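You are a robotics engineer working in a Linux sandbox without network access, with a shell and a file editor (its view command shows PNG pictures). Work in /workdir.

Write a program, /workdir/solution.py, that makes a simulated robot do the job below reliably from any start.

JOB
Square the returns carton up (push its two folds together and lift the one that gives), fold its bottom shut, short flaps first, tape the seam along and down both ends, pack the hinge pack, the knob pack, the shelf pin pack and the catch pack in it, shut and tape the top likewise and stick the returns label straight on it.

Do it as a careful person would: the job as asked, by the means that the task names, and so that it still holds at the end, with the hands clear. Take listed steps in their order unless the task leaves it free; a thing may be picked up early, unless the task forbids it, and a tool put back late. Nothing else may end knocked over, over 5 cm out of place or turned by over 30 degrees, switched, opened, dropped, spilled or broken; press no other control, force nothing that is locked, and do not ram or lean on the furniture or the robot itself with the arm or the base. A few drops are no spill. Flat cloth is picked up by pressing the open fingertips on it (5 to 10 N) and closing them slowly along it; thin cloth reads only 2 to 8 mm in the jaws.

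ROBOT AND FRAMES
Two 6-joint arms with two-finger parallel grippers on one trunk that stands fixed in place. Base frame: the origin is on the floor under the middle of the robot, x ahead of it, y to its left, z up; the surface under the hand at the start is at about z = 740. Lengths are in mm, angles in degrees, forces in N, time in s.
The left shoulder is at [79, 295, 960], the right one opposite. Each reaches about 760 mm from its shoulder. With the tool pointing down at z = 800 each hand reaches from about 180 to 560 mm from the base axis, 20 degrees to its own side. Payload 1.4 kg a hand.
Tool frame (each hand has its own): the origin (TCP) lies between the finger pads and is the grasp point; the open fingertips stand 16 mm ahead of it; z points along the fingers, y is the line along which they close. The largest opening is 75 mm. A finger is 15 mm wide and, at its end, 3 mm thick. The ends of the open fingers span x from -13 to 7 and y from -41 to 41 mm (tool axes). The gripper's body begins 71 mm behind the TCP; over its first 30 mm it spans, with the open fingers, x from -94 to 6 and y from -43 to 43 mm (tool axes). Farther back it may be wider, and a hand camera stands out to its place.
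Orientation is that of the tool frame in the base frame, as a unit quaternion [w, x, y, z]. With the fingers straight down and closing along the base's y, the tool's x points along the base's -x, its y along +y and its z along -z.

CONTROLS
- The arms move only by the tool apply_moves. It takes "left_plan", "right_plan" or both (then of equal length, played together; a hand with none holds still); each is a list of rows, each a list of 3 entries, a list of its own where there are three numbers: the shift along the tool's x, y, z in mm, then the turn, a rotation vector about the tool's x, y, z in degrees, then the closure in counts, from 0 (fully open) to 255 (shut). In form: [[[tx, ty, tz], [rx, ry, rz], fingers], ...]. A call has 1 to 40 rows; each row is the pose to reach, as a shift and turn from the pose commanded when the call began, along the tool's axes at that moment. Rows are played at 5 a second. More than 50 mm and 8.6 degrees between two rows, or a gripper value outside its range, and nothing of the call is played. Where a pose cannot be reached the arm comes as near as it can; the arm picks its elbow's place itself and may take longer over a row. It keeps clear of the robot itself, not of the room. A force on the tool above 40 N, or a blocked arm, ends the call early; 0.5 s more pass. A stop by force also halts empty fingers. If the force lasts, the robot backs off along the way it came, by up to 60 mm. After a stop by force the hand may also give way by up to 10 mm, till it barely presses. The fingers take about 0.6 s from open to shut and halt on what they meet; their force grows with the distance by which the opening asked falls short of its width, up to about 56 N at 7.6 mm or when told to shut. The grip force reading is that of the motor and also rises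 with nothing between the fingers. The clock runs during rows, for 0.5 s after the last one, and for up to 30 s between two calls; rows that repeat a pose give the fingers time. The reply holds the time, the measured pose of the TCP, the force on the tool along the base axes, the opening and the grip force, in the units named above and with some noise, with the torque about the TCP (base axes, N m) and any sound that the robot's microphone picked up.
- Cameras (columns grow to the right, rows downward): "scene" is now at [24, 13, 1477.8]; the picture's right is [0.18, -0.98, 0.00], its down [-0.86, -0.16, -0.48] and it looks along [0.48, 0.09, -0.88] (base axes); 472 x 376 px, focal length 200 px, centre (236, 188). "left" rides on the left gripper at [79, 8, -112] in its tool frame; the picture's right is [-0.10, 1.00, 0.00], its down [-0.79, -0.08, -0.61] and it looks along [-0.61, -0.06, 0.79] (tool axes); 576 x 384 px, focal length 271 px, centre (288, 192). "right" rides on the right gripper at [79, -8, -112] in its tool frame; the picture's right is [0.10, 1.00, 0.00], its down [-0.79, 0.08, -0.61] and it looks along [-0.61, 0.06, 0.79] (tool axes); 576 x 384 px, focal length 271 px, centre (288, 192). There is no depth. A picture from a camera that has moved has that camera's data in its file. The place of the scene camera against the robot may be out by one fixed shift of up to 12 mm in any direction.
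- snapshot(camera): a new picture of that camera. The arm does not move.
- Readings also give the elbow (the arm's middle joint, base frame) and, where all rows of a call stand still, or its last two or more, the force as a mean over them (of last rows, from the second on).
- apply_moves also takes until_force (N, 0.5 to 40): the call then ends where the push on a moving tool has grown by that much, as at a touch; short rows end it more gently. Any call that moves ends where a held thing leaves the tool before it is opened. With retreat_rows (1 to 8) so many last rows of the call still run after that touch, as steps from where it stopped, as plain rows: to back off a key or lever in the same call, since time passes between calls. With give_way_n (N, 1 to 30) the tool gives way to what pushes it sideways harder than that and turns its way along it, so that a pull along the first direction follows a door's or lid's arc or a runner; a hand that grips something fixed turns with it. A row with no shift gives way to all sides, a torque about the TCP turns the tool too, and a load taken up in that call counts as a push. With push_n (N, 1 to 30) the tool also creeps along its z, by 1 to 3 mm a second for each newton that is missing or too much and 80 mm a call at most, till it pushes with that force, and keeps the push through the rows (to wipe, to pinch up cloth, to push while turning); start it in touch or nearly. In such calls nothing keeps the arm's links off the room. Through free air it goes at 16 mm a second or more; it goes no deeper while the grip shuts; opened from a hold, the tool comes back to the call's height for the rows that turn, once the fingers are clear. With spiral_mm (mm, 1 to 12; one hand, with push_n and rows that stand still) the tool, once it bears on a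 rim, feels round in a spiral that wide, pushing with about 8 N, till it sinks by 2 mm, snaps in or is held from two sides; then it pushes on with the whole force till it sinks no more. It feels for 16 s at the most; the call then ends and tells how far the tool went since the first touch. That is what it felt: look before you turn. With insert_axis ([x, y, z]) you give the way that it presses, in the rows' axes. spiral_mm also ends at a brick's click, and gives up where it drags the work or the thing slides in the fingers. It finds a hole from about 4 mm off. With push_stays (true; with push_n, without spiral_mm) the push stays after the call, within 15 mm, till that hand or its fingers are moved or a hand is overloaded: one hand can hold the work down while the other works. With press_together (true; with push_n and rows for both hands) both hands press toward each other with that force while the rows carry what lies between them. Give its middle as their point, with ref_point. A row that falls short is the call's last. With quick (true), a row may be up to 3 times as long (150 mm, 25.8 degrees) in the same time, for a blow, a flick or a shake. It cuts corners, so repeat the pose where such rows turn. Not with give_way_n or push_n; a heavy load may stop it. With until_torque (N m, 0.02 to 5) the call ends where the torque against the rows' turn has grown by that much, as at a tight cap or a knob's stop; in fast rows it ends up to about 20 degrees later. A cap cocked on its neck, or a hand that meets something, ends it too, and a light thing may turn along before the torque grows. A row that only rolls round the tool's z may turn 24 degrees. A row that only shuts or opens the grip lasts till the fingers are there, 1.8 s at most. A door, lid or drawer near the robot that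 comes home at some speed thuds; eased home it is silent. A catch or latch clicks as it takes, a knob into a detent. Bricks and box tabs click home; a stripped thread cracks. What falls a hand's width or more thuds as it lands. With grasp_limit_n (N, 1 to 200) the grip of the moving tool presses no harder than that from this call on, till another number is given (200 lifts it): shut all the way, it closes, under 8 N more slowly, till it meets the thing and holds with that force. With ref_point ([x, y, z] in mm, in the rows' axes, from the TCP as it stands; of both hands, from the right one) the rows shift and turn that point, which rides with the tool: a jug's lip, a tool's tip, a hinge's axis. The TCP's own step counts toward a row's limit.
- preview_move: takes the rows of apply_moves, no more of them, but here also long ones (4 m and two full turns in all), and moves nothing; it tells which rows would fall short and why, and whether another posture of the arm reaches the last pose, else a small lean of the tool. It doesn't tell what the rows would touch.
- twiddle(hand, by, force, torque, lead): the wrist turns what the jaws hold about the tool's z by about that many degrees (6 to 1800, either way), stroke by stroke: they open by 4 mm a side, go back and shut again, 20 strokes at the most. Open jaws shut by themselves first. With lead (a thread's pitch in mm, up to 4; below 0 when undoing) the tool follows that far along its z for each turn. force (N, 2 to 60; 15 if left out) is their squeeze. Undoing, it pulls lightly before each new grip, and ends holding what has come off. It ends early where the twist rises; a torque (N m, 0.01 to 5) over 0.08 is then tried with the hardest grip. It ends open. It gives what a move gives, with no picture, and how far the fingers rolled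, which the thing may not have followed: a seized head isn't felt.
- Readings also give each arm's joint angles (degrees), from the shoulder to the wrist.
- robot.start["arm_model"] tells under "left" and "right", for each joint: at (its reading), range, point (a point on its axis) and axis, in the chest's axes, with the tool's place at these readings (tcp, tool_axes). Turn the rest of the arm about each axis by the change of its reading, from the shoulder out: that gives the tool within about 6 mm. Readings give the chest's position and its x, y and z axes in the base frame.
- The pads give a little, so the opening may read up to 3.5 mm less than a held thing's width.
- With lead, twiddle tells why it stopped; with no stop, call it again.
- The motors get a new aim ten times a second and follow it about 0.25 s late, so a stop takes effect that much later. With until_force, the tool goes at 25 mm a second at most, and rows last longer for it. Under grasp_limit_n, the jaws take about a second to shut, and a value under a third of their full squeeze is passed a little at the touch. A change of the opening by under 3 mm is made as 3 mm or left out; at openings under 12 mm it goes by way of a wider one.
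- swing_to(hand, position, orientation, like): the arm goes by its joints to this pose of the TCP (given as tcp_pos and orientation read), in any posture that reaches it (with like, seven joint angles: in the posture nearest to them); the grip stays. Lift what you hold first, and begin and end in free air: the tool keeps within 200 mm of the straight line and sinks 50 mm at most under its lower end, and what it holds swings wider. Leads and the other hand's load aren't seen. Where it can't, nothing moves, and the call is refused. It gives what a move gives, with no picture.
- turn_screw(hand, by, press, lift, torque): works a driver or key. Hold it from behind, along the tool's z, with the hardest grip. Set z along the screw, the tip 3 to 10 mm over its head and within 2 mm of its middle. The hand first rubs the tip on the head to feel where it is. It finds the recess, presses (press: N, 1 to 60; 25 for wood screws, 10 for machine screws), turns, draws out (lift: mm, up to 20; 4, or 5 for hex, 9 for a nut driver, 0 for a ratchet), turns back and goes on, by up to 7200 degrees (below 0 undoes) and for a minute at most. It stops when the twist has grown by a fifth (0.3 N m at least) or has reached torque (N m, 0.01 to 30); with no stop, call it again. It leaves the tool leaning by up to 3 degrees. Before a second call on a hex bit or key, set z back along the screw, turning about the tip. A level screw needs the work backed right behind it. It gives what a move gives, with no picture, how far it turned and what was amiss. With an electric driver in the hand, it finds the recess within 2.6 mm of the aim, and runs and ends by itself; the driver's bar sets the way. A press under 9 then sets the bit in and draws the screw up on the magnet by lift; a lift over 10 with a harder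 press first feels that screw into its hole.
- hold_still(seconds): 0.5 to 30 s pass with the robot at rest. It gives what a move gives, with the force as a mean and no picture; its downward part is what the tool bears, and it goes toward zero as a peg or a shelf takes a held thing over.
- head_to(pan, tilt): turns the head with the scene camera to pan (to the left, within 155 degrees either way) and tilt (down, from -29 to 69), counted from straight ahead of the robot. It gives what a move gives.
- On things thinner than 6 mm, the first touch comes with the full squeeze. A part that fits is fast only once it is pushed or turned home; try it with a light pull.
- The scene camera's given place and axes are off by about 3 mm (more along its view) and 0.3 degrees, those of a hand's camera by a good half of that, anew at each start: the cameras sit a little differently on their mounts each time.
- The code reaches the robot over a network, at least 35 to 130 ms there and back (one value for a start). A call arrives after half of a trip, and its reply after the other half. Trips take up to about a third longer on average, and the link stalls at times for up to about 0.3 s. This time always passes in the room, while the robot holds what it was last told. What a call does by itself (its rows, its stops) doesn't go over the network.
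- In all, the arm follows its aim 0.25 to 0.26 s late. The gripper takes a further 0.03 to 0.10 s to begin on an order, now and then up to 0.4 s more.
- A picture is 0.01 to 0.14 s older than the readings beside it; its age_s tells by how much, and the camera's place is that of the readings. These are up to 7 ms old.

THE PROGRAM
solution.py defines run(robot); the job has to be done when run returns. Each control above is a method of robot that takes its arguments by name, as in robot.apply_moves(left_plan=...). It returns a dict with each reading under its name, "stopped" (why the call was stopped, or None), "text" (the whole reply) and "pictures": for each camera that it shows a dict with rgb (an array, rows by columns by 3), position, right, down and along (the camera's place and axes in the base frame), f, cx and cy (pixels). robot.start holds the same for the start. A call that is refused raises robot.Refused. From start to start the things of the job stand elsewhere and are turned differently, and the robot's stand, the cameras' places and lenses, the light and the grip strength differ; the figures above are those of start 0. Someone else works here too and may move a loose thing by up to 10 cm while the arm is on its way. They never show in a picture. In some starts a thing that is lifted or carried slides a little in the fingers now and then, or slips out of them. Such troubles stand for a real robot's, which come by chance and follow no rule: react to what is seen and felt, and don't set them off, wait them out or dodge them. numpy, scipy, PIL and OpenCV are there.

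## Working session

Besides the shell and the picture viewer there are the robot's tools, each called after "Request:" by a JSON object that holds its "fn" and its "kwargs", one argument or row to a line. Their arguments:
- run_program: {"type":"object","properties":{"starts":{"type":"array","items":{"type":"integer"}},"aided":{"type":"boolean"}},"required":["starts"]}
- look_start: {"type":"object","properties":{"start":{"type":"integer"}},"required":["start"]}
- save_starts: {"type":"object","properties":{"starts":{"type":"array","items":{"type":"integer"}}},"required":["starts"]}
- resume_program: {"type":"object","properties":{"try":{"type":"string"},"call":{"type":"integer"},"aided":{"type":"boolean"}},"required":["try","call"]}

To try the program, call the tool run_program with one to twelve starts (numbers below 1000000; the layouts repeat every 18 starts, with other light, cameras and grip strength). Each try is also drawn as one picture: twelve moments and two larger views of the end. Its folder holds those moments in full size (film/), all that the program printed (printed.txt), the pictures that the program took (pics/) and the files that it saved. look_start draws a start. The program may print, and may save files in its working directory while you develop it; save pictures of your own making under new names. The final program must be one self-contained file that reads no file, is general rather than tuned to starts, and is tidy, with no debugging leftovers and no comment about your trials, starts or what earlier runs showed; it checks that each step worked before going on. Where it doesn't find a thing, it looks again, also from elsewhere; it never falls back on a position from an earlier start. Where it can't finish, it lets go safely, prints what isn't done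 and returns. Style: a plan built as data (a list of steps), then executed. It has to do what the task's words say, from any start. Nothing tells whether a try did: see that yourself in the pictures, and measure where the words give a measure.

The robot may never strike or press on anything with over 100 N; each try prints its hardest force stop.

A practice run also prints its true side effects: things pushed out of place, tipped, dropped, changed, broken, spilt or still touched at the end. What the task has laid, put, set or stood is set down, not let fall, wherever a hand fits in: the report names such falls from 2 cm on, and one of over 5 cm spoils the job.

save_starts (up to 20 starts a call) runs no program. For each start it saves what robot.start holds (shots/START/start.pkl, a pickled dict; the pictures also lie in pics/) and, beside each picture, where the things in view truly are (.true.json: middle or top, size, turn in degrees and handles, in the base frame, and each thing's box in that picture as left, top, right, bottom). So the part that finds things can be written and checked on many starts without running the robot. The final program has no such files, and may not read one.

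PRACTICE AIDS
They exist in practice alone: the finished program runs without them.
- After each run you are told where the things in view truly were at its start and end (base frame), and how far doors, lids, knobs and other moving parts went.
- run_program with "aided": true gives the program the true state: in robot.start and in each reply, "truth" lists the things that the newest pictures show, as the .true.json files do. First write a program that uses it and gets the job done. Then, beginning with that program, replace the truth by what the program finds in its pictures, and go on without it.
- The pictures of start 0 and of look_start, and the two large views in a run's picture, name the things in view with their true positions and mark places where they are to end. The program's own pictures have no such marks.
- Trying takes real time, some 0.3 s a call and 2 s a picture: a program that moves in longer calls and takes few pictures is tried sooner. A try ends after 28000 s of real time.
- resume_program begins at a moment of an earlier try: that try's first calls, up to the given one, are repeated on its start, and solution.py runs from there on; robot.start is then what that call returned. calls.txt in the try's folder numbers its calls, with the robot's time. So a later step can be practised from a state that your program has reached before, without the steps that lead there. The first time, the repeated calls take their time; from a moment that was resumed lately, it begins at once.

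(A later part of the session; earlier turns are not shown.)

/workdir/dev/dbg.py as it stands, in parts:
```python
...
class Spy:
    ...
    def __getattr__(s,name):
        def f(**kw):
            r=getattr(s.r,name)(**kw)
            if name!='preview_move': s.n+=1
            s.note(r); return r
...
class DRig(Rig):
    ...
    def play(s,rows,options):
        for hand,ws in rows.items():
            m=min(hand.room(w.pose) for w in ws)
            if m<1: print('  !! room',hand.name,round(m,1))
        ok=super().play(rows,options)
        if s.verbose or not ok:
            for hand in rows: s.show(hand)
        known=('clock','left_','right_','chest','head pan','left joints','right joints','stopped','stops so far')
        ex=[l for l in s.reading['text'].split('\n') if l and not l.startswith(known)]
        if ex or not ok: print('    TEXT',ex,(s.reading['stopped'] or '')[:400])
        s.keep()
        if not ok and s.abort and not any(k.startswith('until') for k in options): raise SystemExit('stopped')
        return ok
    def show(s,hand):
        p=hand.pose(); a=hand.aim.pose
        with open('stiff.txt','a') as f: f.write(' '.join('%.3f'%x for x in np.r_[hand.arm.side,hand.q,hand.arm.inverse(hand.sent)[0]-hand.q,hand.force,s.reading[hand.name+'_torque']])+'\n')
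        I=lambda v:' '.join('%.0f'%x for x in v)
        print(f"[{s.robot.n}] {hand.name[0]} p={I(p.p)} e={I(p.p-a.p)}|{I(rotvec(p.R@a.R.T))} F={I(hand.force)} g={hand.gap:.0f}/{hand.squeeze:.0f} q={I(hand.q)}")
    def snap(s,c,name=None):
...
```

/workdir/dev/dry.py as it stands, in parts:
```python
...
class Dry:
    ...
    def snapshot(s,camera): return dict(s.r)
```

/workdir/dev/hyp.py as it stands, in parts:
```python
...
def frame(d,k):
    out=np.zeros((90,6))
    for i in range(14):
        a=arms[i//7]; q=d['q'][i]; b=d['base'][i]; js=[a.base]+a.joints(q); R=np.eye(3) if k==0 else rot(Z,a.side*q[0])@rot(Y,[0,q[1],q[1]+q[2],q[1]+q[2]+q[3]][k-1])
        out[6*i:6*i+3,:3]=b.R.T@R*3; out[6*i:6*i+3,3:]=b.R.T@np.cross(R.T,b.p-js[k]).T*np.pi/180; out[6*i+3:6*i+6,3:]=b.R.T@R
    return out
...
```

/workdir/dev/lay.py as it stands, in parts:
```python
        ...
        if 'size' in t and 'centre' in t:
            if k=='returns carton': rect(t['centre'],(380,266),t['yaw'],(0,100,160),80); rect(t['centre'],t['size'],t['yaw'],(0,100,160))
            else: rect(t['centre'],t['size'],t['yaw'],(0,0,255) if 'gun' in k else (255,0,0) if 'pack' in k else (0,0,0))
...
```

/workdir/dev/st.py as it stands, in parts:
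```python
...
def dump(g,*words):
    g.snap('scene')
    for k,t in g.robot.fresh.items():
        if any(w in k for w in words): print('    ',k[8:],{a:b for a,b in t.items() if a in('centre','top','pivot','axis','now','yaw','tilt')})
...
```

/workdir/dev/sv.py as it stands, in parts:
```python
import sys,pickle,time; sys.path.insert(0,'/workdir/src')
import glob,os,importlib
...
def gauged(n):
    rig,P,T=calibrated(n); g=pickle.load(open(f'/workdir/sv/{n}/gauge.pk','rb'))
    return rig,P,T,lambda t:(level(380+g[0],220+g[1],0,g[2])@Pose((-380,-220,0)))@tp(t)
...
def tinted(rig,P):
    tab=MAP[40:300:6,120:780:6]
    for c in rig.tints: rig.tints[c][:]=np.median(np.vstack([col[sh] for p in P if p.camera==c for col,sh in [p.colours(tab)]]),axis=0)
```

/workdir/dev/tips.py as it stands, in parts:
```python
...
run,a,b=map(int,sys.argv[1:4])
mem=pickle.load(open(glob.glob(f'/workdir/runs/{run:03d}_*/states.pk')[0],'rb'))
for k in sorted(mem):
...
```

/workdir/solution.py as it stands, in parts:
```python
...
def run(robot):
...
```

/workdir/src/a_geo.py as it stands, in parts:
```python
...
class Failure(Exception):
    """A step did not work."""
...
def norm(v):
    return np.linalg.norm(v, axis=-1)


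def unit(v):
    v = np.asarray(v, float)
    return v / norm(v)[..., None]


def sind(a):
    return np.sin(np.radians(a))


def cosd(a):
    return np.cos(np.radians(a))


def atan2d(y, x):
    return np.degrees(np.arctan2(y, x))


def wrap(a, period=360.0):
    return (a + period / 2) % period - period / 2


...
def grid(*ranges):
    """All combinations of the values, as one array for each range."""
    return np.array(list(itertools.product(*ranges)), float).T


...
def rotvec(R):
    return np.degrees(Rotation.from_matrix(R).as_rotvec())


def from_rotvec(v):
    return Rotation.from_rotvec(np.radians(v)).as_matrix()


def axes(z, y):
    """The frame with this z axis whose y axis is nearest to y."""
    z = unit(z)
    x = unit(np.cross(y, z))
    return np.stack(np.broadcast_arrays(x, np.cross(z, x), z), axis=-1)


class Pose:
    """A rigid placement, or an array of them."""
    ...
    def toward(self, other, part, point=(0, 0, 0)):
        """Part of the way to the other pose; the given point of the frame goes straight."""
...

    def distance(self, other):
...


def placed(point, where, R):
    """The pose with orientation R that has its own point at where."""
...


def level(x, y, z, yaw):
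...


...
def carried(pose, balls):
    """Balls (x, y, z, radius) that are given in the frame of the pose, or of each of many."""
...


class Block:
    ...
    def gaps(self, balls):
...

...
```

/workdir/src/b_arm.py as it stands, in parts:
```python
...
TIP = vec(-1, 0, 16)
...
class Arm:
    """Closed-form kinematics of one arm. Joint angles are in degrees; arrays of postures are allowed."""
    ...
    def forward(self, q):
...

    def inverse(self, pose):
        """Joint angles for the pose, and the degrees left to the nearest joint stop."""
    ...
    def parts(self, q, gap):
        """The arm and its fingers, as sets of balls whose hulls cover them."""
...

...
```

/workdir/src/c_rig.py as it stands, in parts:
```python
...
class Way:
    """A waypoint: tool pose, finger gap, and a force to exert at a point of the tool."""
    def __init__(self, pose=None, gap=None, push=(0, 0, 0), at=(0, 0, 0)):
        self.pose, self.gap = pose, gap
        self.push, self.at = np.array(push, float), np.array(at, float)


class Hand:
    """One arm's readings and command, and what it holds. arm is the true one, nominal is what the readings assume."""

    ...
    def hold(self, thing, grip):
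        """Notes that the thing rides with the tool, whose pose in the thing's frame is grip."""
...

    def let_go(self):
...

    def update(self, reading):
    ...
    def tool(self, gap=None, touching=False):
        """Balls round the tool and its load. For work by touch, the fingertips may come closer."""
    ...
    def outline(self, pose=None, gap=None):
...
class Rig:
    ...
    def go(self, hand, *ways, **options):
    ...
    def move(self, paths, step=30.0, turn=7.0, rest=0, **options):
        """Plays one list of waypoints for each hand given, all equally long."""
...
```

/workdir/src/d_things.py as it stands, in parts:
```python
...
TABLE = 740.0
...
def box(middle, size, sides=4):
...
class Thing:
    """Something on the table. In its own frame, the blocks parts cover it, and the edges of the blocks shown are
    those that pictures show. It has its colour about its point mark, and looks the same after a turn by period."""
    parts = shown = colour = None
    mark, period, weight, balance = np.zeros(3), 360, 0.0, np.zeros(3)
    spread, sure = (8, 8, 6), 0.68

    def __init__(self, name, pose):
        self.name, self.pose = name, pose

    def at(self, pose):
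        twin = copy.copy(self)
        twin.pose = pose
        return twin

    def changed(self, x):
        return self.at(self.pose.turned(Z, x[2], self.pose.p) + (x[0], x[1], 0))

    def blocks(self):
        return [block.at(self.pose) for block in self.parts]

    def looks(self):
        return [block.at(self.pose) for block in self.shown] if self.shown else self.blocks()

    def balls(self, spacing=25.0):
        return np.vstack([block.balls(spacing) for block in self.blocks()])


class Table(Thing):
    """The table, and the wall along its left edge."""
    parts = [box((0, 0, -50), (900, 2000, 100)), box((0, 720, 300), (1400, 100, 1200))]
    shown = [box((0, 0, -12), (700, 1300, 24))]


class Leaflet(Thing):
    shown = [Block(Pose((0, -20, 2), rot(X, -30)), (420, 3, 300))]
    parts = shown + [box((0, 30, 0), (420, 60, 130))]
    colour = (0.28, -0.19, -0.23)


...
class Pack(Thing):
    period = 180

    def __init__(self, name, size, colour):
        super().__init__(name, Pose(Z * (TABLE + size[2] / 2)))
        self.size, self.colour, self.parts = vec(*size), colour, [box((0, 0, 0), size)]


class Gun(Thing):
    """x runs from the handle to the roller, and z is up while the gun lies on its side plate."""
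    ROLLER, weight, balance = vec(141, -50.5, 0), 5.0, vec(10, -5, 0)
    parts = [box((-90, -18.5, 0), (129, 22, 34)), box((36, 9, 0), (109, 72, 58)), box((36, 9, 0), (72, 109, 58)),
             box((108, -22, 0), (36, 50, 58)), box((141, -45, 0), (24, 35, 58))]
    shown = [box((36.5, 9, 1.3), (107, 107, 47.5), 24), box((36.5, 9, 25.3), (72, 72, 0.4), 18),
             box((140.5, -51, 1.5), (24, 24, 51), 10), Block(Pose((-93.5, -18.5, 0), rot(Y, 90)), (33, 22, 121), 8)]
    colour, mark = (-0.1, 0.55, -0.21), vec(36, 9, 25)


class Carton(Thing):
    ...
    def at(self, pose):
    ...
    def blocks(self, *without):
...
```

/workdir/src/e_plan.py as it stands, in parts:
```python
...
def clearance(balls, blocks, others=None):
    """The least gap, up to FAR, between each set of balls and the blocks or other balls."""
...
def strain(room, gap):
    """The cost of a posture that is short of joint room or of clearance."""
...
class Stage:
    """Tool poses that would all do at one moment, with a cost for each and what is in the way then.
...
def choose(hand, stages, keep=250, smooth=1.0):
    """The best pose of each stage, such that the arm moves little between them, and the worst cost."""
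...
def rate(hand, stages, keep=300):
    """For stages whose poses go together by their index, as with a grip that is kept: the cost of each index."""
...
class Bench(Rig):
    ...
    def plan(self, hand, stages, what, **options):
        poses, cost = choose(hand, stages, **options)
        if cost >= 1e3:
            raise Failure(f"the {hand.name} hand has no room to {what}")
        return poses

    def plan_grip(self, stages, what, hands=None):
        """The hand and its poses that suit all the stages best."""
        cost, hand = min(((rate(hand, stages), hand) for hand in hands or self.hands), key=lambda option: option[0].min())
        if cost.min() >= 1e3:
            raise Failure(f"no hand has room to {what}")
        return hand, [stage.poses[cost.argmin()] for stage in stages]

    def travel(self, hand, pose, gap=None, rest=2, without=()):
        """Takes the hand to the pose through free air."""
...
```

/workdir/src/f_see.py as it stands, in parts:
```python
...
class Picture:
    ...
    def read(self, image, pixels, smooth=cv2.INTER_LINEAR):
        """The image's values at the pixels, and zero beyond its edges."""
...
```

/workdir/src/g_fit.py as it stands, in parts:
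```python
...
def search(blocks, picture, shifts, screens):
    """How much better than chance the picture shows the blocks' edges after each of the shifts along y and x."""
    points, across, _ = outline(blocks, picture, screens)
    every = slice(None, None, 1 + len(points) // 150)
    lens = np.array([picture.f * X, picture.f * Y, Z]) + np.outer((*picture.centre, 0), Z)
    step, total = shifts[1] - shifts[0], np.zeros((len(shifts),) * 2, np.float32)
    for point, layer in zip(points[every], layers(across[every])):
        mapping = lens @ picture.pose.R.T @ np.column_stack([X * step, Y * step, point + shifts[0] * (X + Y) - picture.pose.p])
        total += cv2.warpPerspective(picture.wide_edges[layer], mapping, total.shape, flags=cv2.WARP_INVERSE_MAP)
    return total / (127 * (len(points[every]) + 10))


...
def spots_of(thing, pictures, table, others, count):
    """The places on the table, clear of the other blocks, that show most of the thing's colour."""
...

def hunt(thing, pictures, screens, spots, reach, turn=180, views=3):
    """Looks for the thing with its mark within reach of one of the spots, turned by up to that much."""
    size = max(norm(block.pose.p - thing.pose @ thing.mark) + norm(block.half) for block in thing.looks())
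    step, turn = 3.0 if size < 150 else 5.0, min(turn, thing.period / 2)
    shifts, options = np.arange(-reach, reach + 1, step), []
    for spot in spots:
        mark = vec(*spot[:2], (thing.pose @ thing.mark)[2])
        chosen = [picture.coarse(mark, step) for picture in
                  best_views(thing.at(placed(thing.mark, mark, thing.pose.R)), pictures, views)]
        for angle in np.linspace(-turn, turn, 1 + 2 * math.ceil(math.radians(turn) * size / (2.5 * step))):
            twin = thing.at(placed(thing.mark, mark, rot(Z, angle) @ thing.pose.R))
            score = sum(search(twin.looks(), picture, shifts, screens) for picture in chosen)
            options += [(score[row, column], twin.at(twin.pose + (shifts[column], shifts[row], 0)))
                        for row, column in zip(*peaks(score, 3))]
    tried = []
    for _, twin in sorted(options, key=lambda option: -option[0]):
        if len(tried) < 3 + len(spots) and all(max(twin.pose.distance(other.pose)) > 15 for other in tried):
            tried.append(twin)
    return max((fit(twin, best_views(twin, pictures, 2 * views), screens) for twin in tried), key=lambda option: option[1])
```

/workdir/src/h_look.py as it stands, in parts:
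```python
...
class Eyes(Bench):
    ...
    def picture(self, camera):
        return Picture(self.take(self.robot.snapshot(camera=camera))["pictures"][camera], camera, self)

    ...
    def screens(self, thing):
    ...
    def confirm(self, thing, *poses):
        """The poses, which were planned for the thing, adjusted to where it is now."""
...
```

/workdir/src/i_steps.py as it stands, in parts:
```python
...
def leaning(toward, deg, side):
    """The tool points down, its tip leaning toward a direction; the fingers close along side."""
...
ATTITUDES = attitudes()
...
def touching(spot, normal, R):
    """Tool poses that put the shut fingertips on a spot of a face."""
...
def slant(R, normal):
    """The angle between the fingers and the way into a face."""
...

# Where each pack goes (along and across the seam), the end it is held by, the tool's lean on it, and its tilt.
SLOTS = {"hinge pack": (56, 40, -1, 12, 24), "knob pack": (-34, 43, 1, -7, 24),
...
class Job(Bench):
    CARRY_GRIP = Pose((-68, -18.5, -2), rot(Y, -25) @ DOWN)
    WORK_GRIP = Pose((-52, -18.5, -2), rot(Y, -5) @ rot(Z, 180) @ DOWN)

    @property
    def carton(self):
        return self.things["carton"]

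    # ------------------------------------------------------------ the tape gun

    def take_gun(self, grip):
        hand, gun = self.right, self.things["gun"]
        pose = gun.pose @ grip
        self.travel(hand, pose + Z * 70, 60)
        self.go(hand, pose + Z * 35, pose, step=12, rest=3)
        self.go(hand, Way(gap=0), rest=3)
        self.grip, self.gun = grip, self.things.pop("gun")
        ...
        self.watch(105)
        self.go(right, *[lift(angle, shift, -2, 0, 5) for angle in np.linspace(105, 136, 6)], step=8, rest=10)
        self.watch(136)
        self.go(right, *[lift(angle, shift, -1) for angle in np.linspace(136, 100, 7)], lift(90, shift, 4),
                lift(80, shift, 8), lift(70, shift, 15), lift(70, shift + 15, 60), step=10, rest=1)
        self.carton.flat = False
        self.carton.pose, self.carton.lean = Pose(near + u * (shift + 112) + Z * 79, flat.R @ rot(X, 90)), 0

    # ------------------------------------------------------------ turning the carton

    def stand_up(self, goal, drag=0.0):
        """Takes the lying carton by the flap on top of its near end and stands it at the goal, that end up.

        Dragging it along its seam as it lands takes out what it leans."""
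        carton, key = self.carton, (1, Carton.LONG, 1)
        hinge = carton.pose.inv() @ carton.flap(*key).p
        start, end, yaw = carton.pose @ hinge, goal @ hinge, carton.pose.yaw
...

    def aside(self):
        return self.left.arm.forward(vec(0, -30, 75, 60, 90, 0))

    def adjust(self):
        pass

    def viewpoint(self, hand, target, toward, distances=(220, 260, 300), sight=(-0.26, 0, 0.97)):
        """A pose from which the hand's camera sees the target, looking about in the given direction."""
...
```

```bash
cd /workdir; python3 - <<'E'
s=open('/workdir/src/d_things.py').read()
s=s.replace("and looks the same after a turn by period.","and its looks may be turned by up to turn.")
s=s.replace("mark, period, weight, balance = np.zeros(3), 360,","mark, turn, weight, balance = np.zeros(3), 180,")
s=s.replace("    period = 180\n","    turn, squeeze = 90, 22\n")
s=s.replace("    shown = [box((0, 0, -12), (700, 1300, 24))]\n","    shown, turn = [box((0, 0, -12), (700, 1300, 24))], 3\n")
s=s.replace("    colour = (0.28, -0.19, -0.23)\n","    colour, turn = (0.28, -0.19, -0.23), 45\n")
s=s.replace("self.size, self.colour, self.parts = vec(*size), colour,","self.size, self.width, self.colour, self.parts = vec(*size), size[1], colour,")
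s=s.replace("    ROLLER, weight, balance = vec(141, -50.5, 0), 5.0, vec(10, -5, 0)","    ROLLER = vec(141, -50.5, 0)\n    weight, balance, width, squeeze = 5.0, vec(10, -5, 0), 22, 200")
open('/workdir/src/d_things.py','w').write(s)
s=open('/workdir/src/g_fit.py').read()
s=s.replace("reach, turn=180, views=3)","reach, views=3)").replace("within reach of one of the spots, turned by up to that much.","within reach of one of the spots.")
s=s.replace("step, turn = 3.0 if size < 150 else 5.0, min(turn, thing.period / 2)","step, turn = 3.0 if size < 150 else 5.0, thing.turn")
open('/workdir/src/g_fit.py','w').write(s)
s=open('/workdir/src/c_rig.py').read()
s=s.replace('''        self.push, self.at = np.array(push, float), np.array(at, float)
''','''        self.push, self.at = np.array(push, float), np.array(at, float)

    def within(self, frame):
        return Way(frame @ self.pose, self.gap, frame.R @ self.push, self.at)
''')
open('/workdir/src/c_rig.py','w').write(s)

s=open('/workdir/src/i_steps.py').read()
a=s.index("# Where each pack goes"); b=s.index("    # ------------------------------------------------------------ turning the carton")
s=s[:a]+'''def fold_stop(off, up=0, force=0):
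    """The left fingers as a stop for the flat carton's fold that stays down, in the frame of the table under it."""
    back = vec(-1, -3, 16)
    return Way(placed(back, (-190 - off, 0, 0.5 + up), leaning(X, 35, -X)), 0, X * force, back)


def fold_lift(angle, off=0, up=0, force=0, down=0):
    """The right fingers as they push the other fold and lift it through the angle."""
    edge, spot = vec(-1, 7.5, 16), vec(30 + off + 160 * cosd(angle), 0, 3.5 + up + 160 * sind(angle))
    push = -force * vec(cosd(0.42 * angle), 0, sind(0.42 * angle)) - Z * down
    return Way(placed(edge, spot, leaning(-X, np.interp(angle, (20, 88), (35, 15)), -X)), 9, push, edge)


def gun_grip(facing, lean):
    """The tool's pose on the gun's handle, with the camera toward the roll or away from it."""
    return Pose(vec(-68, -18.5, -2) + np.multiply.outer(facing, 16 * X), rot(Y, -lean) @ rot(Z, 180 * facing) @ DOWN)


WORK_GRIP = gun_grip(1, 5)


def at_roller(s, z, tilt):
    """The gun's pose on the carton that has the roller at s along the seam and at height z, the handle tilted ahead."""
    return placed(Gun.ROLLER, (s, 0, z), rot(Y, -tilt) @ np.column_stack([-Z, X, -Y]))


# Where each pack goes (along and across the seam), the end it is held by, the tool's lean on it, and its tilt.
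SLOTS = {"hinge pack": (56, 40, -1, 12, 24), "knob pack": (-34, 43, 1, -7, 24),
         "shelf pin pack": (57, -23, -1, 13, 0), "catch pack": (-28, -23, 1, -4, -2)}


class Job(Eyes):

    def crowding(self, balls, *without):
        """The cost of each set of balls for coming close to the things on the table."""
        return strain(90, clearance(balls, self.blocks(self.table, *without)) - 4)

    def overhang(self, points):
        """The cost of each point for lying near the table's edge."""
        top = self.table.looks()[0]
        return strain(90, (top.half - np.abs(top.pose.inv() @ points))[..., :2].min(axis=-1))

    # ------------------------------------------------------------ picking and placing

    def pick(self, hand, thing, pose):
        self.travel(hand, pose + Z * 60, min(75, thing.width + 28))
        pose, = self.confirm(thing, pose)
        self.go(hand, pose + Z * 60, pose + Z * 25, pose, step=11, rest=2)
        self.go(hand, Way(gap=0), rest=3, grasp_limit_n=thing.squeeze)
        if abs(hand.gap + 2 - thing.width) > 6:
            raise Failure(f"the {hand.name} hand has missed the {thing.name}")
        thing.rest = thing.pose
        hand.hold(thing, thing.pose.inv() @ pose)
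        self.go(hand, pose + Z * 20, pose + Z * 60, step=11, rest=2)
        return self.check_grip(hand)

    def release(self, hand, path):
        """Lowers the held thing along the path of tool poses, lets go of it, and goes back."""
        thing = hand.thing
        self.go(hand, *path[:-1], path[-1] + Z * 8, step=10, rest=1)
        hand.let_go()
        thing.pose = path[-1] @ hand.grip.inv()
        self.go(hand, path[-1], step=3, rest=2)
        self.go(hand, Way(gap=thing.width + 8 + 20 * (thing is self.gun)), rest=3, grasp_limit_n=200)
        self.go(hand, *path[-2::-1], step=14, rest=1)

    def put(self, hand, place):
        self.travel(hand, place @ hand.grip + Z * 55)
        self.check_grip(hand)
        self.release(hand, [place @ hand.grip + Z * 55, place @ hand.grip])

    # ------------------------------------------------------------ the tape gun

    def move_gun(self, places, cost):
        """Lays the gun at the best of the places."""
        gun, best = self.gun, np.argsort(cost)[:60]
        index, facing, lean = grid(best, (0, 1), (0, 10, 20))
        index, grips = index.astype(int), gun_grip(facing, np.where(facing, 5, 25) + lean)
        stages = [Stage(poses @ grips, (cost[index] + lean / 5) / 2, self.blocks(gun), 50, shifts=[Z * 60])
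                  for poses in (gun.pose, places[index])]
        hand, (start, end) = self.plan_grip(stages, "move the tape gun", [self.right])
        place = end @ start.inv() @ gun.pose
        self.pick(hand, gun, start)
        self.put(hand, place)
        self.look(gun)
        if max(gun.pose.distance(place)) > 15:
            raise Failure("the tape gun does not lie where it should")

    def park_gun(self):
        """Lays the gun clear of the work, and turned so that it can be taken up for taping."""
        gun = self.gun
        self.home = self.home or gun.pose
        x, y, yaw = grid(range(280, 600, 10), range(-720, -440, 10), range(-130, 71, 10))
        places = level(x, y, gun.pose.p[2], yaw)
        cost = self.overhang(places @ gun.balance + Z) + self.overhang(places @ gun.balance - 20 * X)
        cost += np.maximum(0, 130 - WORK_SPACE.gaps(carried(places, gun.at(Pose()).balls(60))).min(axis=1)) ** 2 / 400
        cost = rate(self.right, [Stage(places @ WORK_GRIP, cost, self.blocks(gun), 50, shifts=[Z * 60],
                                       load=gun.at(WORK_GRIP.inv() + Z * -10).balls(60))])
        self.move_gun(places, cost)

    def return_gun(self):
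        self.move_gun(self.home[None], np.zeros(1))

    # ------------------------------------------------------------ squaring

    def flat_place(self):
        """The frame of the table under the flat carton."""
        return level(*self.carton.pose.p[:2], TABLE, self.carton.pose.yaw)

    def squaring_place(self):
        now, carton = self.flat_place(), self.carton
        x, y, yaw = np.column_stack([(*now.p[:2], now.yaw), grid(range(380, 471, 10), range(-320, -139, 10), range(-102, -77, 4))])
        places = level(x, y, TABLE, yaw)
        cost = (x - 410) ** 2 / 200 + (y + 190) ** 2 / 600 + (yaw + 90) ** 2 / 30 + 6 * (np.arange(len(x)) > 0)
        cost += self.crowding(carried(places, FLAT), carton) + self.overhang(places @ (-70 * Y))
        for hand, ways in ((self.right, [fold_lift(2, 10, 10), fold_lift(86), fold_lift(136, 12)]),
                           (self.left, [fold_stop(14, 10), fold_stop(-12, 10), fold_stop(48, 160)])):
            cost = rate(hand, [Stage(places @ way.pose, cost / 3, self.blocks(carton), way.gap) for way in ways], 600)
        if cost.min() >= 1e3:
            raise Failure("there is no room to square the carton up")
        return places[cost.argmin()]

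    def slide_way(self, goal):
        """The flat carton's next place on its way to the goal, clear of the other things."""
        now = self.flat_place()
        x, y, yaw = np.column_stack([(*goal.p[:2], goal.yaw), grid(range(340, 481, 20), range(-320, -99, 20), now.yaw + np.arange(-45, 46, 15))])
        vias, cost = level(x, y, TABLE, yaw), np.zeros(len(x))
        wanted = min(12, clearance(carried(now, FLAT), self.blocks(self.table, self.carton)) - 1)
        for end in (now, goal):
            shift, turn = end.p - vias.p, wrap(end.yaw - yaw)
            cost += np.hypot(norm(shift), 2 * turn) + 10 * (norm(shift) > 1)
            for part in np.linspace(0, 1, 7)[:-1]:
                balls = carried(Pose(vias.p + part * shift, rot(Z, yaw + part * turn)), FLAT)
                cost += 30 * np.maximum(0, wanted - clearance(balls, self.blocks(self.table, self.carton)))
        cost[np.hypot(norm(vias.p - now.p), 2 * wrap(yaw - now.yaw)) < 25] += 1e4
        via = vias[cost.argmin()] if cost.min() < 1e4 else goal
        return now.toward(via, min(1, 45 / (now.distance(via)[1] + 1e-6)))

    def slide(self, press=6.0):
        """Slides the flat carton under both hands' fingertips to where there is room to square it."""
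        self.look(self.carton)
        for _ in range(7):
            now, goal = self.flat_place(), self.squaring_place()
            if max(now.distance(goal)) < 1:
                return
            end = self.slide_way(goal)
            frames = [now.toward(end, part) for part in np.linspace(0, 1, 4)]
            across = frames[1].R.T @ Y
            spot = across / np.abs(across / (150, 100, 1)).max()
            R, paths = ATTITUDES[slant(ATTITUDES, Z) < 40], {}
            for hand in self.hands:
                stages = [Stage(touching(frame @ (12 * Z - hand.arm.side * spot), Z, R), slant(R, Z) ** 2 / 300,
                                self.blocks(self.carton), shifts=[Z * 40]) for frame in frames]
                paths[hand] = self.plan(hand, stages, "slide the carton", smooth=4)
            for hand, path in paths.items():
                self.travel(hand, path[0] + Z * 40, 0, rest=1)
            self.confirm(self.carton)
            self.move({hand: [path[0] + Z * 10, Way(path[0], push=-press * Z, at=TIP)] for hand, path in paths.items()},
                      step=8, rest=2)
            self.move({hand: [Way(pose, push=3 * unit((pose @ TIP) - (path[0] @ TIP)) - press * Z, at=TIP) for pose in path[1:]]
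                       for hand, path in paths.items()}, step=8, rest=2)
            self.move({hand: [Way(path[-1]), path[-1] + Z * 50] for hand, path in paths.items()}, step=12, rest=1)
            self.carton.pose = end @ now.inv() @ self.carton.pose
            self.look(self.carton)
        raise Failure("the flat carton does not slide")

    def square(self, shift=12):
        """Pushes the two folds together, lifts the one that gives, and bends it beyond square so that it stays."""
        left, right, carton = self.left, self.right, self.carton

        def play(stops, lifts, **options):
            self.move({hand: [way.within(place) for way in ways] for hand, ways in ((left, stops), (right, lifts)) if ways},
                      **options)

        place = self.flat_place()
        self.travel(left, place @ fold_stop(12, 60).pose, 0, rest=0)
        self.travel(right, place @ fold_lift(2, 10, 60).pose, 9)
        place, = self.confirm(carton, place)
        play([fold_stop(12, 25)], [fold_lift(2, 10, 25)], rest=2)
        play([fold_stop(12), fold_stop(-4), fold_stop(0, 0, 9)],
             [fold_lift(2, 10, -4), fold_lift(2, -4, -4), fold_lift(2, 0, -4, 9)], step=4, rest=2)
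        for angle, force in ((8, 14), (8, 22), (14, 18), (25, 13), (40, 9), (55, 6), (70, 5), (86, 4)):
            play([fold_stop(0, 0, 0.9 * force)], [fold_lift(angle, 0, 0, force)], step=6, rest=1)
            self.watch(angle)
        play([fold_stop(-shift, 0, 3)] * 3,
             [fold_lift(86, shift, 0, 4), fold_lift(95, shift, -1, 3, 1), fold_lift(105, shift, -2, 2, 4)], step=10, rest=1)
        play([fold_stop(25 - shift, 5), fold_stop(60 - shift, 160), fold_stop(120 - shift, 200)], None)
        play(None, [fold_lift(angle, shift, -2, 0, 5) for angle in np.linspace(105, 136, 6)], step=8, rest=10)
        self.watch(136)
        play(None, [fold_lift(angle, shift, -1) for angle in np.linspace(136, 100, 7)]
             + [fold_lift(90, shift, 4), fold_lift(80, shift, 8), fold_lift(70, shift, 15), fold_lift(70, shift + 15, 60)],
             step=10, rest=1)
        carton.pose, carton.lean = place @ Pose((shift - 78, 0, 84), rot(X, 90)), 0
        carton.spread = (8, 8, 5, 2, 12, 5, 5, 5, 5)
        self.look(carton)
        if abs(carton.lean) > 35:
            raise Failure("the carton has not stayed square")

'''+s[b:]
s=s.replace('''class Job(Eyes):

''','''WORK_SPACE = box((420, -200, 800), (300, 500, 300))
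FLAT = box((0, 0, 12), (384, 268, 0)).balls(20)


class Job(Eyes):
    home = None

''')
open('/workdir/src/i_steps.py','w').write(s)
E
cat > dev/dg.py <<'E'
# debugging layer over the tidy sources
import sys,pickle,os,time,glob,builtins,zlib
sys.path.insert(0,'/workdir/src')
import importlib
for _m in sorted(glob.glob('/workdir/src/?_*.py')): _last=importlib.import_module(os.path.basename(_m)[:-3]); globals().update({k:v for k,v in vars(_last).items() if not k.startswith('__')})
DRY=os.environ.get('DRY')
def log(*a,**k):
    with open('log.txt','a') as f: builtins.print(*a,file=f)
if not DRY: print=log
np.set_printoptions(precision=1,suppress=True,linewidth=220)
cv2.setNumThreads(1)
I=lambda v:' '.join('%.0f'%x for x in v)
TRUE={'carton':'returns carton','tape gun':'red tape gun','leaflet':'carton leaflet'}
TB={0:(540,-148),1:(495,-248),2:(537,-197),3:(539,-254),4:(632,-204),5:(547,-153),6:(634,-202),7:(543,-250),8:(588,-95),9:(536,-202),10:(502,-100),11:(546,-99),12:(536,-101),13:(547,-101),14:(583,-96),15:(584,-201),16:(540,-253),17:(546,-205)}
class Spy:
    def __init__(s,robot):
        s.r=robot; s.start=robot.start; s.Refused=robot.Refused; s.n=0; s.truth={}; s.fresh={}; s.note(robot.start,0)
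    def note(s,r,snap):
        if not snap: s.fresh={}
        if r.get('truth') is not None and (snap or not s.truth): s.fresh.update({t['name']:t for t in r['truth']}); s.truth.update(s.fresh)
    def __getattr__(s,name):
        def f(**kw):
            r=getattr(s.r,name)(**kw)
            if name!='preview_move': s.n+=1
            if name=='snapshot' and 'heard' in r.get('text',''): print('    (between calls)',[l for l in r['text'].split('\n') if 'heard' in l])
            s.note(r,name=='snapshot'); return r
        return f
def slim(p):
    q=copy.copy(p); q.hand=None
    for k in('edges','wide_edges','halved'): vars(q).pop(k,None)
    return q
def true_carton(T,old,gauge):
    """the carton by the truth, in the convention nearest to the old one"""
    W={k.split()[2]:t for k,t in T.items() if k.endswith('wall')}; out=[]
    for k,t in W.items():
        c,z=vec(*t['centre']),unit(vec(*t['axis'])); e=unit(vec(*t['pivot'])-c); a=180-t['now'] if k=='back' else t['now']
        if k=='back': u=e; d=rot(z,a)@u; n=np.cross(z,u); m=c-80*d-2*n
        else: d=e if k=='left' else -e; u=rot(z,-a)@d; sg=1 if k=='left' else -1; m=c+sg*110*u+sg*2*np.cross(d,z)
        out.append((m,u,z,d))
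    if not out: return None
    m,x,z,d=np.mean(out,axis=0); x0,z0=x,z
    z=z*np.sign(z@old.pose.R[:,2]+1e-6); x=x*np.sign(x@old.pose.R[:,0]+1e-6)
    P=Pose(m,axes(z,np.cross(z,x))); c=old.at(gauge@P); d=d*np.sign(d@P.R[:,1]); c.lean=atan2d(d@P.R[:,0],d@P.R[:,1])
    for k,t in T.items():
        if k.endswith('flap'):
            w=k.split(); end=(1 if w[3]=='bottom' else -1)*int(np.sign(z@z0)); kind=int(w[2] in('front','back'))
            side=(1 if w[2] in('right','back') else -1)*int(np.sign(np.cross(z0,x0)@P.R[:,1]) if kind else np.sign(x0@x))
            c.angles[end,kind,side]=t['now']
    return c
class D(Job):
    verbose=False; mem={}; gauge=Pose(); watching=False; cheat=True; looks_=0
    def __init__(s,robot):
        super().__init__(Spy(robot)); s.t0=time.time()
    SKIP=('robot','reading','t0','mem','verbose','watching','cheat')
    def keep(s):
        if DRY: return
        s.mem[s.robot.n]=zlib.compress(pickle.dumps((s.robot.truth,{k:v for k,v in s.__dict__.items() if k not in s.SKIP})))
        with open('states.pk','ab') as f: pickle.dump((s.robot.n,s.mem[s.robot.n]),f)
    def mark(s,n): s.keep(); print(f'== {n} at call {s.robot.n}, clock {s.reading["clock"]:.0f}, real {time.time()-s.t0:.0f}, cpu {time.process_time():.0f}')
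    def resume(s,run,call):
        with open(glob.glob(f'/workdir/runs/{run}*/states.pk')[0],'rb') as f:
            while f.peek(1):
                k,v=pickle.load(f)
                if k<=call: s.mem[k]=v
        if not DRY:
            with open('states.pk','wb') as f:
                for kv in s.mem.items(): pickle.dump(kv,f)
        T,rest=pickle.loads(zlib.decompress(s.mem[max(s.mem)])); s.robot.n=call; s.robot.truth=T; s.__dict__.update(rest)
        for h in s.hands:
            if DRY: s.robot.r.set(h)
            else: h.update(s.reading)
        return s
    def play(s,rows,options):
        for hand,ws in rows.items():
            m=min(hand.arm.inverse(w.pose)[1] for w in ws)
            if m<2: print('  !! room',hand.name,round(m,1))
        try: super().play(rows,options)
        except Failure:
            for hand in rows: s.show(hand)
            print('    STOP',s.robot.n,(s.reading['stopped'] or s.reading['text'])[:300]); s.keep(); raise
        if s.verbose:
            for hand in rows: s.show(hand)
        known=('clock','left_','right_','chest','head pan','left joints','right joints','stopped','stops so far')
        ex=[l for l in s.reading['text'].split('\n') if l and not l.startswith(known)]
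        if ex: print('    TEXT',s.robot.n,ex)
        s.keep()
    def plan(s,hand,stages,what,**o):
        poses,cost=choose(hand,stages,**o)
        if cost>LOUD:
            r=[hand.arm.inverse(p) for p in poses]
            c=[clearance(hand.arm.outline(q,hand.tool(st.gap,True)),st.blocks,st.others) for (q,_),st in zip(r,stages)]
            print(f'  plan {hand.name[0]} {what}: cost {cost:.0f} room {I([x[1] for x in r])} clear {I(c)}')
        if cost>=1e3: raise Failure(f"the {hand.name} hand has no room to {what}")
        return poses
    def plan_grip(s,stages,what,hands=None):
        cost,hand=min(((rate(hand,stages),hand) for hand in hands or s.hands),key=lambda o:o[0].min()); i=cost.argmin()
        if cost[i]>LOUD:
            al=[((st.poses+sh)[i],st) for st in stages for sh in st.shifts]
            r=[hand.arm.inverse(p) for p,st in al]
            c=[clearance(hand.arm.outline(q,hand.tool(st.gap,True)),st.blocks,st.others) for (q,_),(_,st) in zip(r,al)]
            print(f'  grip {hand.name[0]} {what}: cost {cost[i]:.0f} room {I([x[1] for x in r])} clear {I(c)}')
        if cost[i]>=1e3: raise Failure(f"no hand has room to {what}")
        return hand,[st.poses[i] for st in stages]
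    def show(s,hand):
        p=hand.pose(); a=hand.aim.pose
        print(f"[{s.robot.n}] {hand.name[0]} p={I(p.p)} e={I(p.p-a.p)}|{I(rotvec(p.R@a.R.T))} F={I(hand.force)} g={hand.gap:.0f}/{hand.squeeze:.0f} q={I(hand.q)}")
    def snap(s,c,name):
        if not DRY: p=s.picture(c); cv2.imwrite(name+'.png',p.rgb[:,:,::-1]); pickle.dump(slim(p),open(name+'.pkl','wb'))
    def true(s,th,T=None):
        T=s.robot.fresh if T is None else T
        if th.name=='carton': return true_carton(T,th,s.gauge)
        t=T.get(TRUE.get(th.name,th.name))
        if t and 'centre' in t:
            tw=th.at(s.gauge@level(*t['centre'],t['yaw'])); tw.tilt=t.get('tilt')
            if th.turn==90 and tw.pose.R[:,0]@th.pose.R[:,0]<0: tw.pose=tw.pose@Pose(R=rot(Z,180))
            return tw
    def tell(s,th,tr):
        o=f'{th.name[:6]} {I(th.pose.p)} y{th.pose.yaw:.0f}'
        up=lambda c:[c.lean,*list(c.angles.values())[:4]]
        if th.name=='carton': o+=' ['+I(up(th))+']'
        if tr:
            o+=f' ERR {I(th.pose.p-tr.pose.p)}|{I(rotvec(th.pose.R@tr.pose.R.T))}'+(f' tilt{tr.tilt}' if getattr(tr,'tilt',0) else '')
            if th.name=='carton': o+=' ['+I(np.subtract(up(th),up(tr)))+']'
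        return o
    def accept(s,thing,found,share,pictures):
        tr=s.true(found) if s.things and hasattr(s,'surveyed') else None
        if hasattr(s,'surveyed'):
            with open(f'look{s.robot.n}.pk','wb') as f: pickle.dump(dict(thing=thing,found=found,true=tr,pictures=[slim(p) for p in pictures[-3:]],screens=s.screens(thing),T=s.robot.fresh),f)
            print(f'   look {s.robot.n} {"".join(p.camera[0] for p in pictures)} {share:.2f}',s.tell(found,tr),'moved',I(thing.pose.distance(found.pose)))
        if s.cheat and tr and thing.name=='carton':
            if max(found.pose.distance(tr.pose))>5 or abs(found.lean-tr.lean)>5 or share<=thing.sure: print('      (truth used)'); found=tr; share=1
        return super().accept(thing,found,share,pictures)
    def survey(s):
        if DRY:
            T=s.robot.truth; s.things=[s.table,s.carton,s.leaflet,s.feeder,s.gun,*s.packs.values()]; s.table.pose=level(*TB[s.robot.r.n],740,0)
            for th in s.things[1:]:
                t=T[TRUE.get(th.name,th.name)]; th.pose=level(*t['centre'],t['yaw'])
            s.carton.pose=s.carton.pose@Pose((80,0,4.5),rot(X,90)); s.aside(); return
        super().survey(); s.surveyed=True
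        E=[(th.pose.p,tr.pose.p) for th in s.things[3:] for tr in [s.true(th,s.robot.truth)] if tr]
        if E:
            a,b=np.array(E).transpose(1,0,2); w=np.array([1,3,.5,.5,.5,.5])[:len(a)]; ca,cb=w@a/w.sum(),w@b/w.sum(); da,db=(a-ca)[:,:2],(b-cb)[:,:2]
            yaw=atan2d(w@(db[:,0]*da[:,1]-db[:,1]*da[:,0]),w@(da*db).sum(1)); s.gauge=Pose(ca*(1,1,0),rot(Z,yaw))@Pose(-cb*(1,1,0))
            print('  gauge',I((ca-cb)),'%.1f'%yaw,'errs',' '.join('%.0f'%norm(th.pose.p-tr.pose.p) for th in s.things[1:] for tr in [s.true(th,s.robot.truth)] if tr))
    def look(s,thing): return Pose() if DRY else super().look(thing)
    def check_grip(s,hand):
        if DRY: return 0,0
        r=super().check_grip(hand); print('      slip',I(r),'gap %.1f/%.0f'%(hand.gap,hand.squeeze)); return r
    def watch(s,tag):
        if DRY or not s.watching: return
        s.robot.snapshot(camera='scene'); c=s.true(s.carton)
        print('   ##',s.robot.n,tag,c and s.tell(c,None),c and 'z '+I(c.pose.R[:,2]*100),'F',I(s.left.force),'|',I(s.right.force))
    def pick(s,hand,thing,pose):
        if DRY: s.robot.r.width[hand.name]=thing.width-2
        r=super().pick(hand,thing,pose)
        if DRY: s.robot.r.width[hand.name]=0
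        return r
LOUD=int(os.environ.get('LOUD',30))
def away(g): g.robot.head_to(pan=150,tilt=-20)
def steps(g,*names):
    for n in names:
        n=(n,) if isinstance(n,str) else n
        for k in range(4):
            try: getattr(g,n[0])(*n[1:]); break
            except Moved as e: print('  MOVED',e)
            except Failure as e: print('  FAILED',n[0],e); return False
        g.mark(' '.join(map(str,n)))
    return True
E
cat > dr <<'E'
#!/usr/bin/env python3
# dry run of solution.py: perfect tracking; prints reach warnings
import os,sys,pickle,tempfile
os.environ['DRY']='1'; sys.path[:0]=['/workdir/dev','/workdir']
from dg import *
import lay
LEAF={6:(814,-230,-90),13:(690,-130,-90)}
class Dry:
    class Refused(Exception): pass
    def __init__(s,n=5):
        s.n=n; s.start=pickle.load(open(f'/workdir/shots/{n}/start.pkl','rb')); T={**lay.load(n),**pickle.load(open(f'/workdir/sv/{n}/truth.pk','rb'))}
        if 'carton leaflet' not in T: T['carton leaflet']=dict(name='carton leaflet',centre=(*LEAF[n][:2],873),yaw=LEAF[n][2])
        s.start['truth']=list(T.values()); s.r=dict(s.start); s.r['text']=''; s.r['stopped']=None; s.r['truth']=None; s.width={h:0 for h in HANDS}
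        s.cmd={h:Arm(h).forward(np.delete(np.array(s.r[h+'_joint angles']),2)) for h in HANDS}
    def set(s,h): s.r[h.name+'_joint angles']=list(np.insert(h.q,2,0)); s.r[h.name+'_finger_gap']=h.gap; s.cmd[h.name]=h.sent
    def apply_moves(s,**kw):
        for h in HANDS:
            if h+'_plan' in kw:
                p,r,c=kw[h+'_plan'][-1]; s.cmd[h]=s.cmd[h]@Pose(p,from_rotvec(r)); n=len(kw[h+'_plan'])
                s.r[h+'_joint angles']=list(np.insert(Arm(h).inverse(s.cmd[h])[0],2,0)); s.r[h+'_finger_gap']=max(s.width[h],round(75*(1-c/255),1))
        s.r['clock']+=n/5+.6
        return dict(s.r)
    def hold_still(s,**kw): return dict(s.r)
    head_to=snapshot=hold_still
if __name__=='__main__':
    import solution
    os.chdir(tempfile.mkdtemp())
    for n in sys.argv[1:] or [5]: print('#### layout',n); solution.run(Dry(int(n)))
E
cat > /tmp/t2.py <<'E'
import sys; sys.path.insert(0,'/workdir/dev')
from sv import *
for n in (6,13,3,10,14):
    rig,P,T,G=gauged(n); tinted(rig,P); S=P[-1:]
    table,sh=hunt(Table('t',Pose(Z*TABLE)),S,[],[(500,-180)],300); th=Leaflet('l',level(0,0,873,-90))
    th,s2=hunt(th,P,[],spots_of(th,P,table.looks()[0],[],3),20+.6*norm(th.parts[0].half)); print(n,table.pose.p,sh,th.pose.p,th.pose.yaw,s2)
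E
python3 /tmp/t2.py
```

```text
6 [ 633.86 -201.63  740.  ] 0.8110621606834716 [ 819.51 -231.14  873.  ] -90.23196576889272 0.8745545208990614
13 [ 547.24 -101.85  740.  ] 0.781285538256623 [757.24 -67.6  873.  ] -89.36068206710709 0.8401582541577067
3 [ 539.2  -253.81  740.  ] 0.773675146924353 [ 630.12 -208.98  873.  ] -91.64008996683012 0.858007181358288
10 [ 502.15 -100.02  740.  ] 0.8150553525970179 [ 689.25 -129.76  873.  ] -90.07610002866606 0.8627948525545133
14 [582.71 -96.1  740.  ] 0.7690951334772005 [ 693.25 -156.2   873.  ] -95.2490234570713 0.8125766681972004
```

```bash
cd /workdir; sed -i 's/LEAF={6:.*/LEAF={6:(819,-231,-90),13:(757,-68,-89)}/' dr; python3 - <<'E'
s=open('/workdir/src/i_steps.py').read()
s=s.replace('''    def aside(self):
        return self.left.arm.forward(vec(0, -30, 75, 60, 90, 0))

    def adjust(self):
        pass

''','')
open('/workdir/src/i_steps.py','w').write(s)
E
cat > solution.py <<'E'
import sys; sys.path.insert(0,'/workdir/dev')
from dg import *
def run(robot):
    g=D(robot); L,R=g.hands
    if DRY:
        g.survey(); g.park_gun(); print('  gun',I(g.gun.pose.p),I([g.gun.pose.yaw])); o=g.slide_way
        def sw(goal): r=o(goal); print('  slide',I(g.carton.pose.p),I([g.carton.pose.yaw]),'->',I(r.p),I([r.yaw])); return r
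        g.slide_way=sw; g.slide(); g.square(); return
    steps(g,'survey','park_gun','slide') and steps(g,'square')
    away(g)
E
time ./dr 0 1 2 2>&1 | tail -30
```

```text
#### layout 0
Traceback (most recent call last):
  File "/workdir/./dr", line 28, in <module>
    for n in sys.argv[1:] or [5]: print('#### layout',n); solution.run(Dry(int(n)))
                                                          ~~~~~~~~~~~~^^^^^^^^^^^^^
  File "/workdir/solution.py", line 6, in run
    g.survey(); g.park_gun(); print('  gun',I(g.gun.pose.p),I([g.gun.pose.yaw])); o=g.slide_way
                ~~~~~~~~~~^^
  File "/workdir/src/i_steps.py", line 173, in park_gun
    self.move_gun(places, cost)
    ~~~~~~~~~~~~~^^^^^^^^^^^^^^
  File "/workdir/src/i_steps.py", line 157, in move_gun
    self.pick(hand, gun, start)
    ~~~~~~~~~^^^^^^^^^^^^^^^^^^
  File "/workdir/dev/dg.py", line 155, in pick
    r=super().pick(hand,thing,pose)
  File "/workdir/src/i_steps.py", line 363, in pick
    thing = self.things[name]
            ~~~~~~~~~~~^^^^^^
TypeError: list indices must be integers or slices, not Gun
real	0m1.858s
user	0m1.696s
sys	0m0.307s
```

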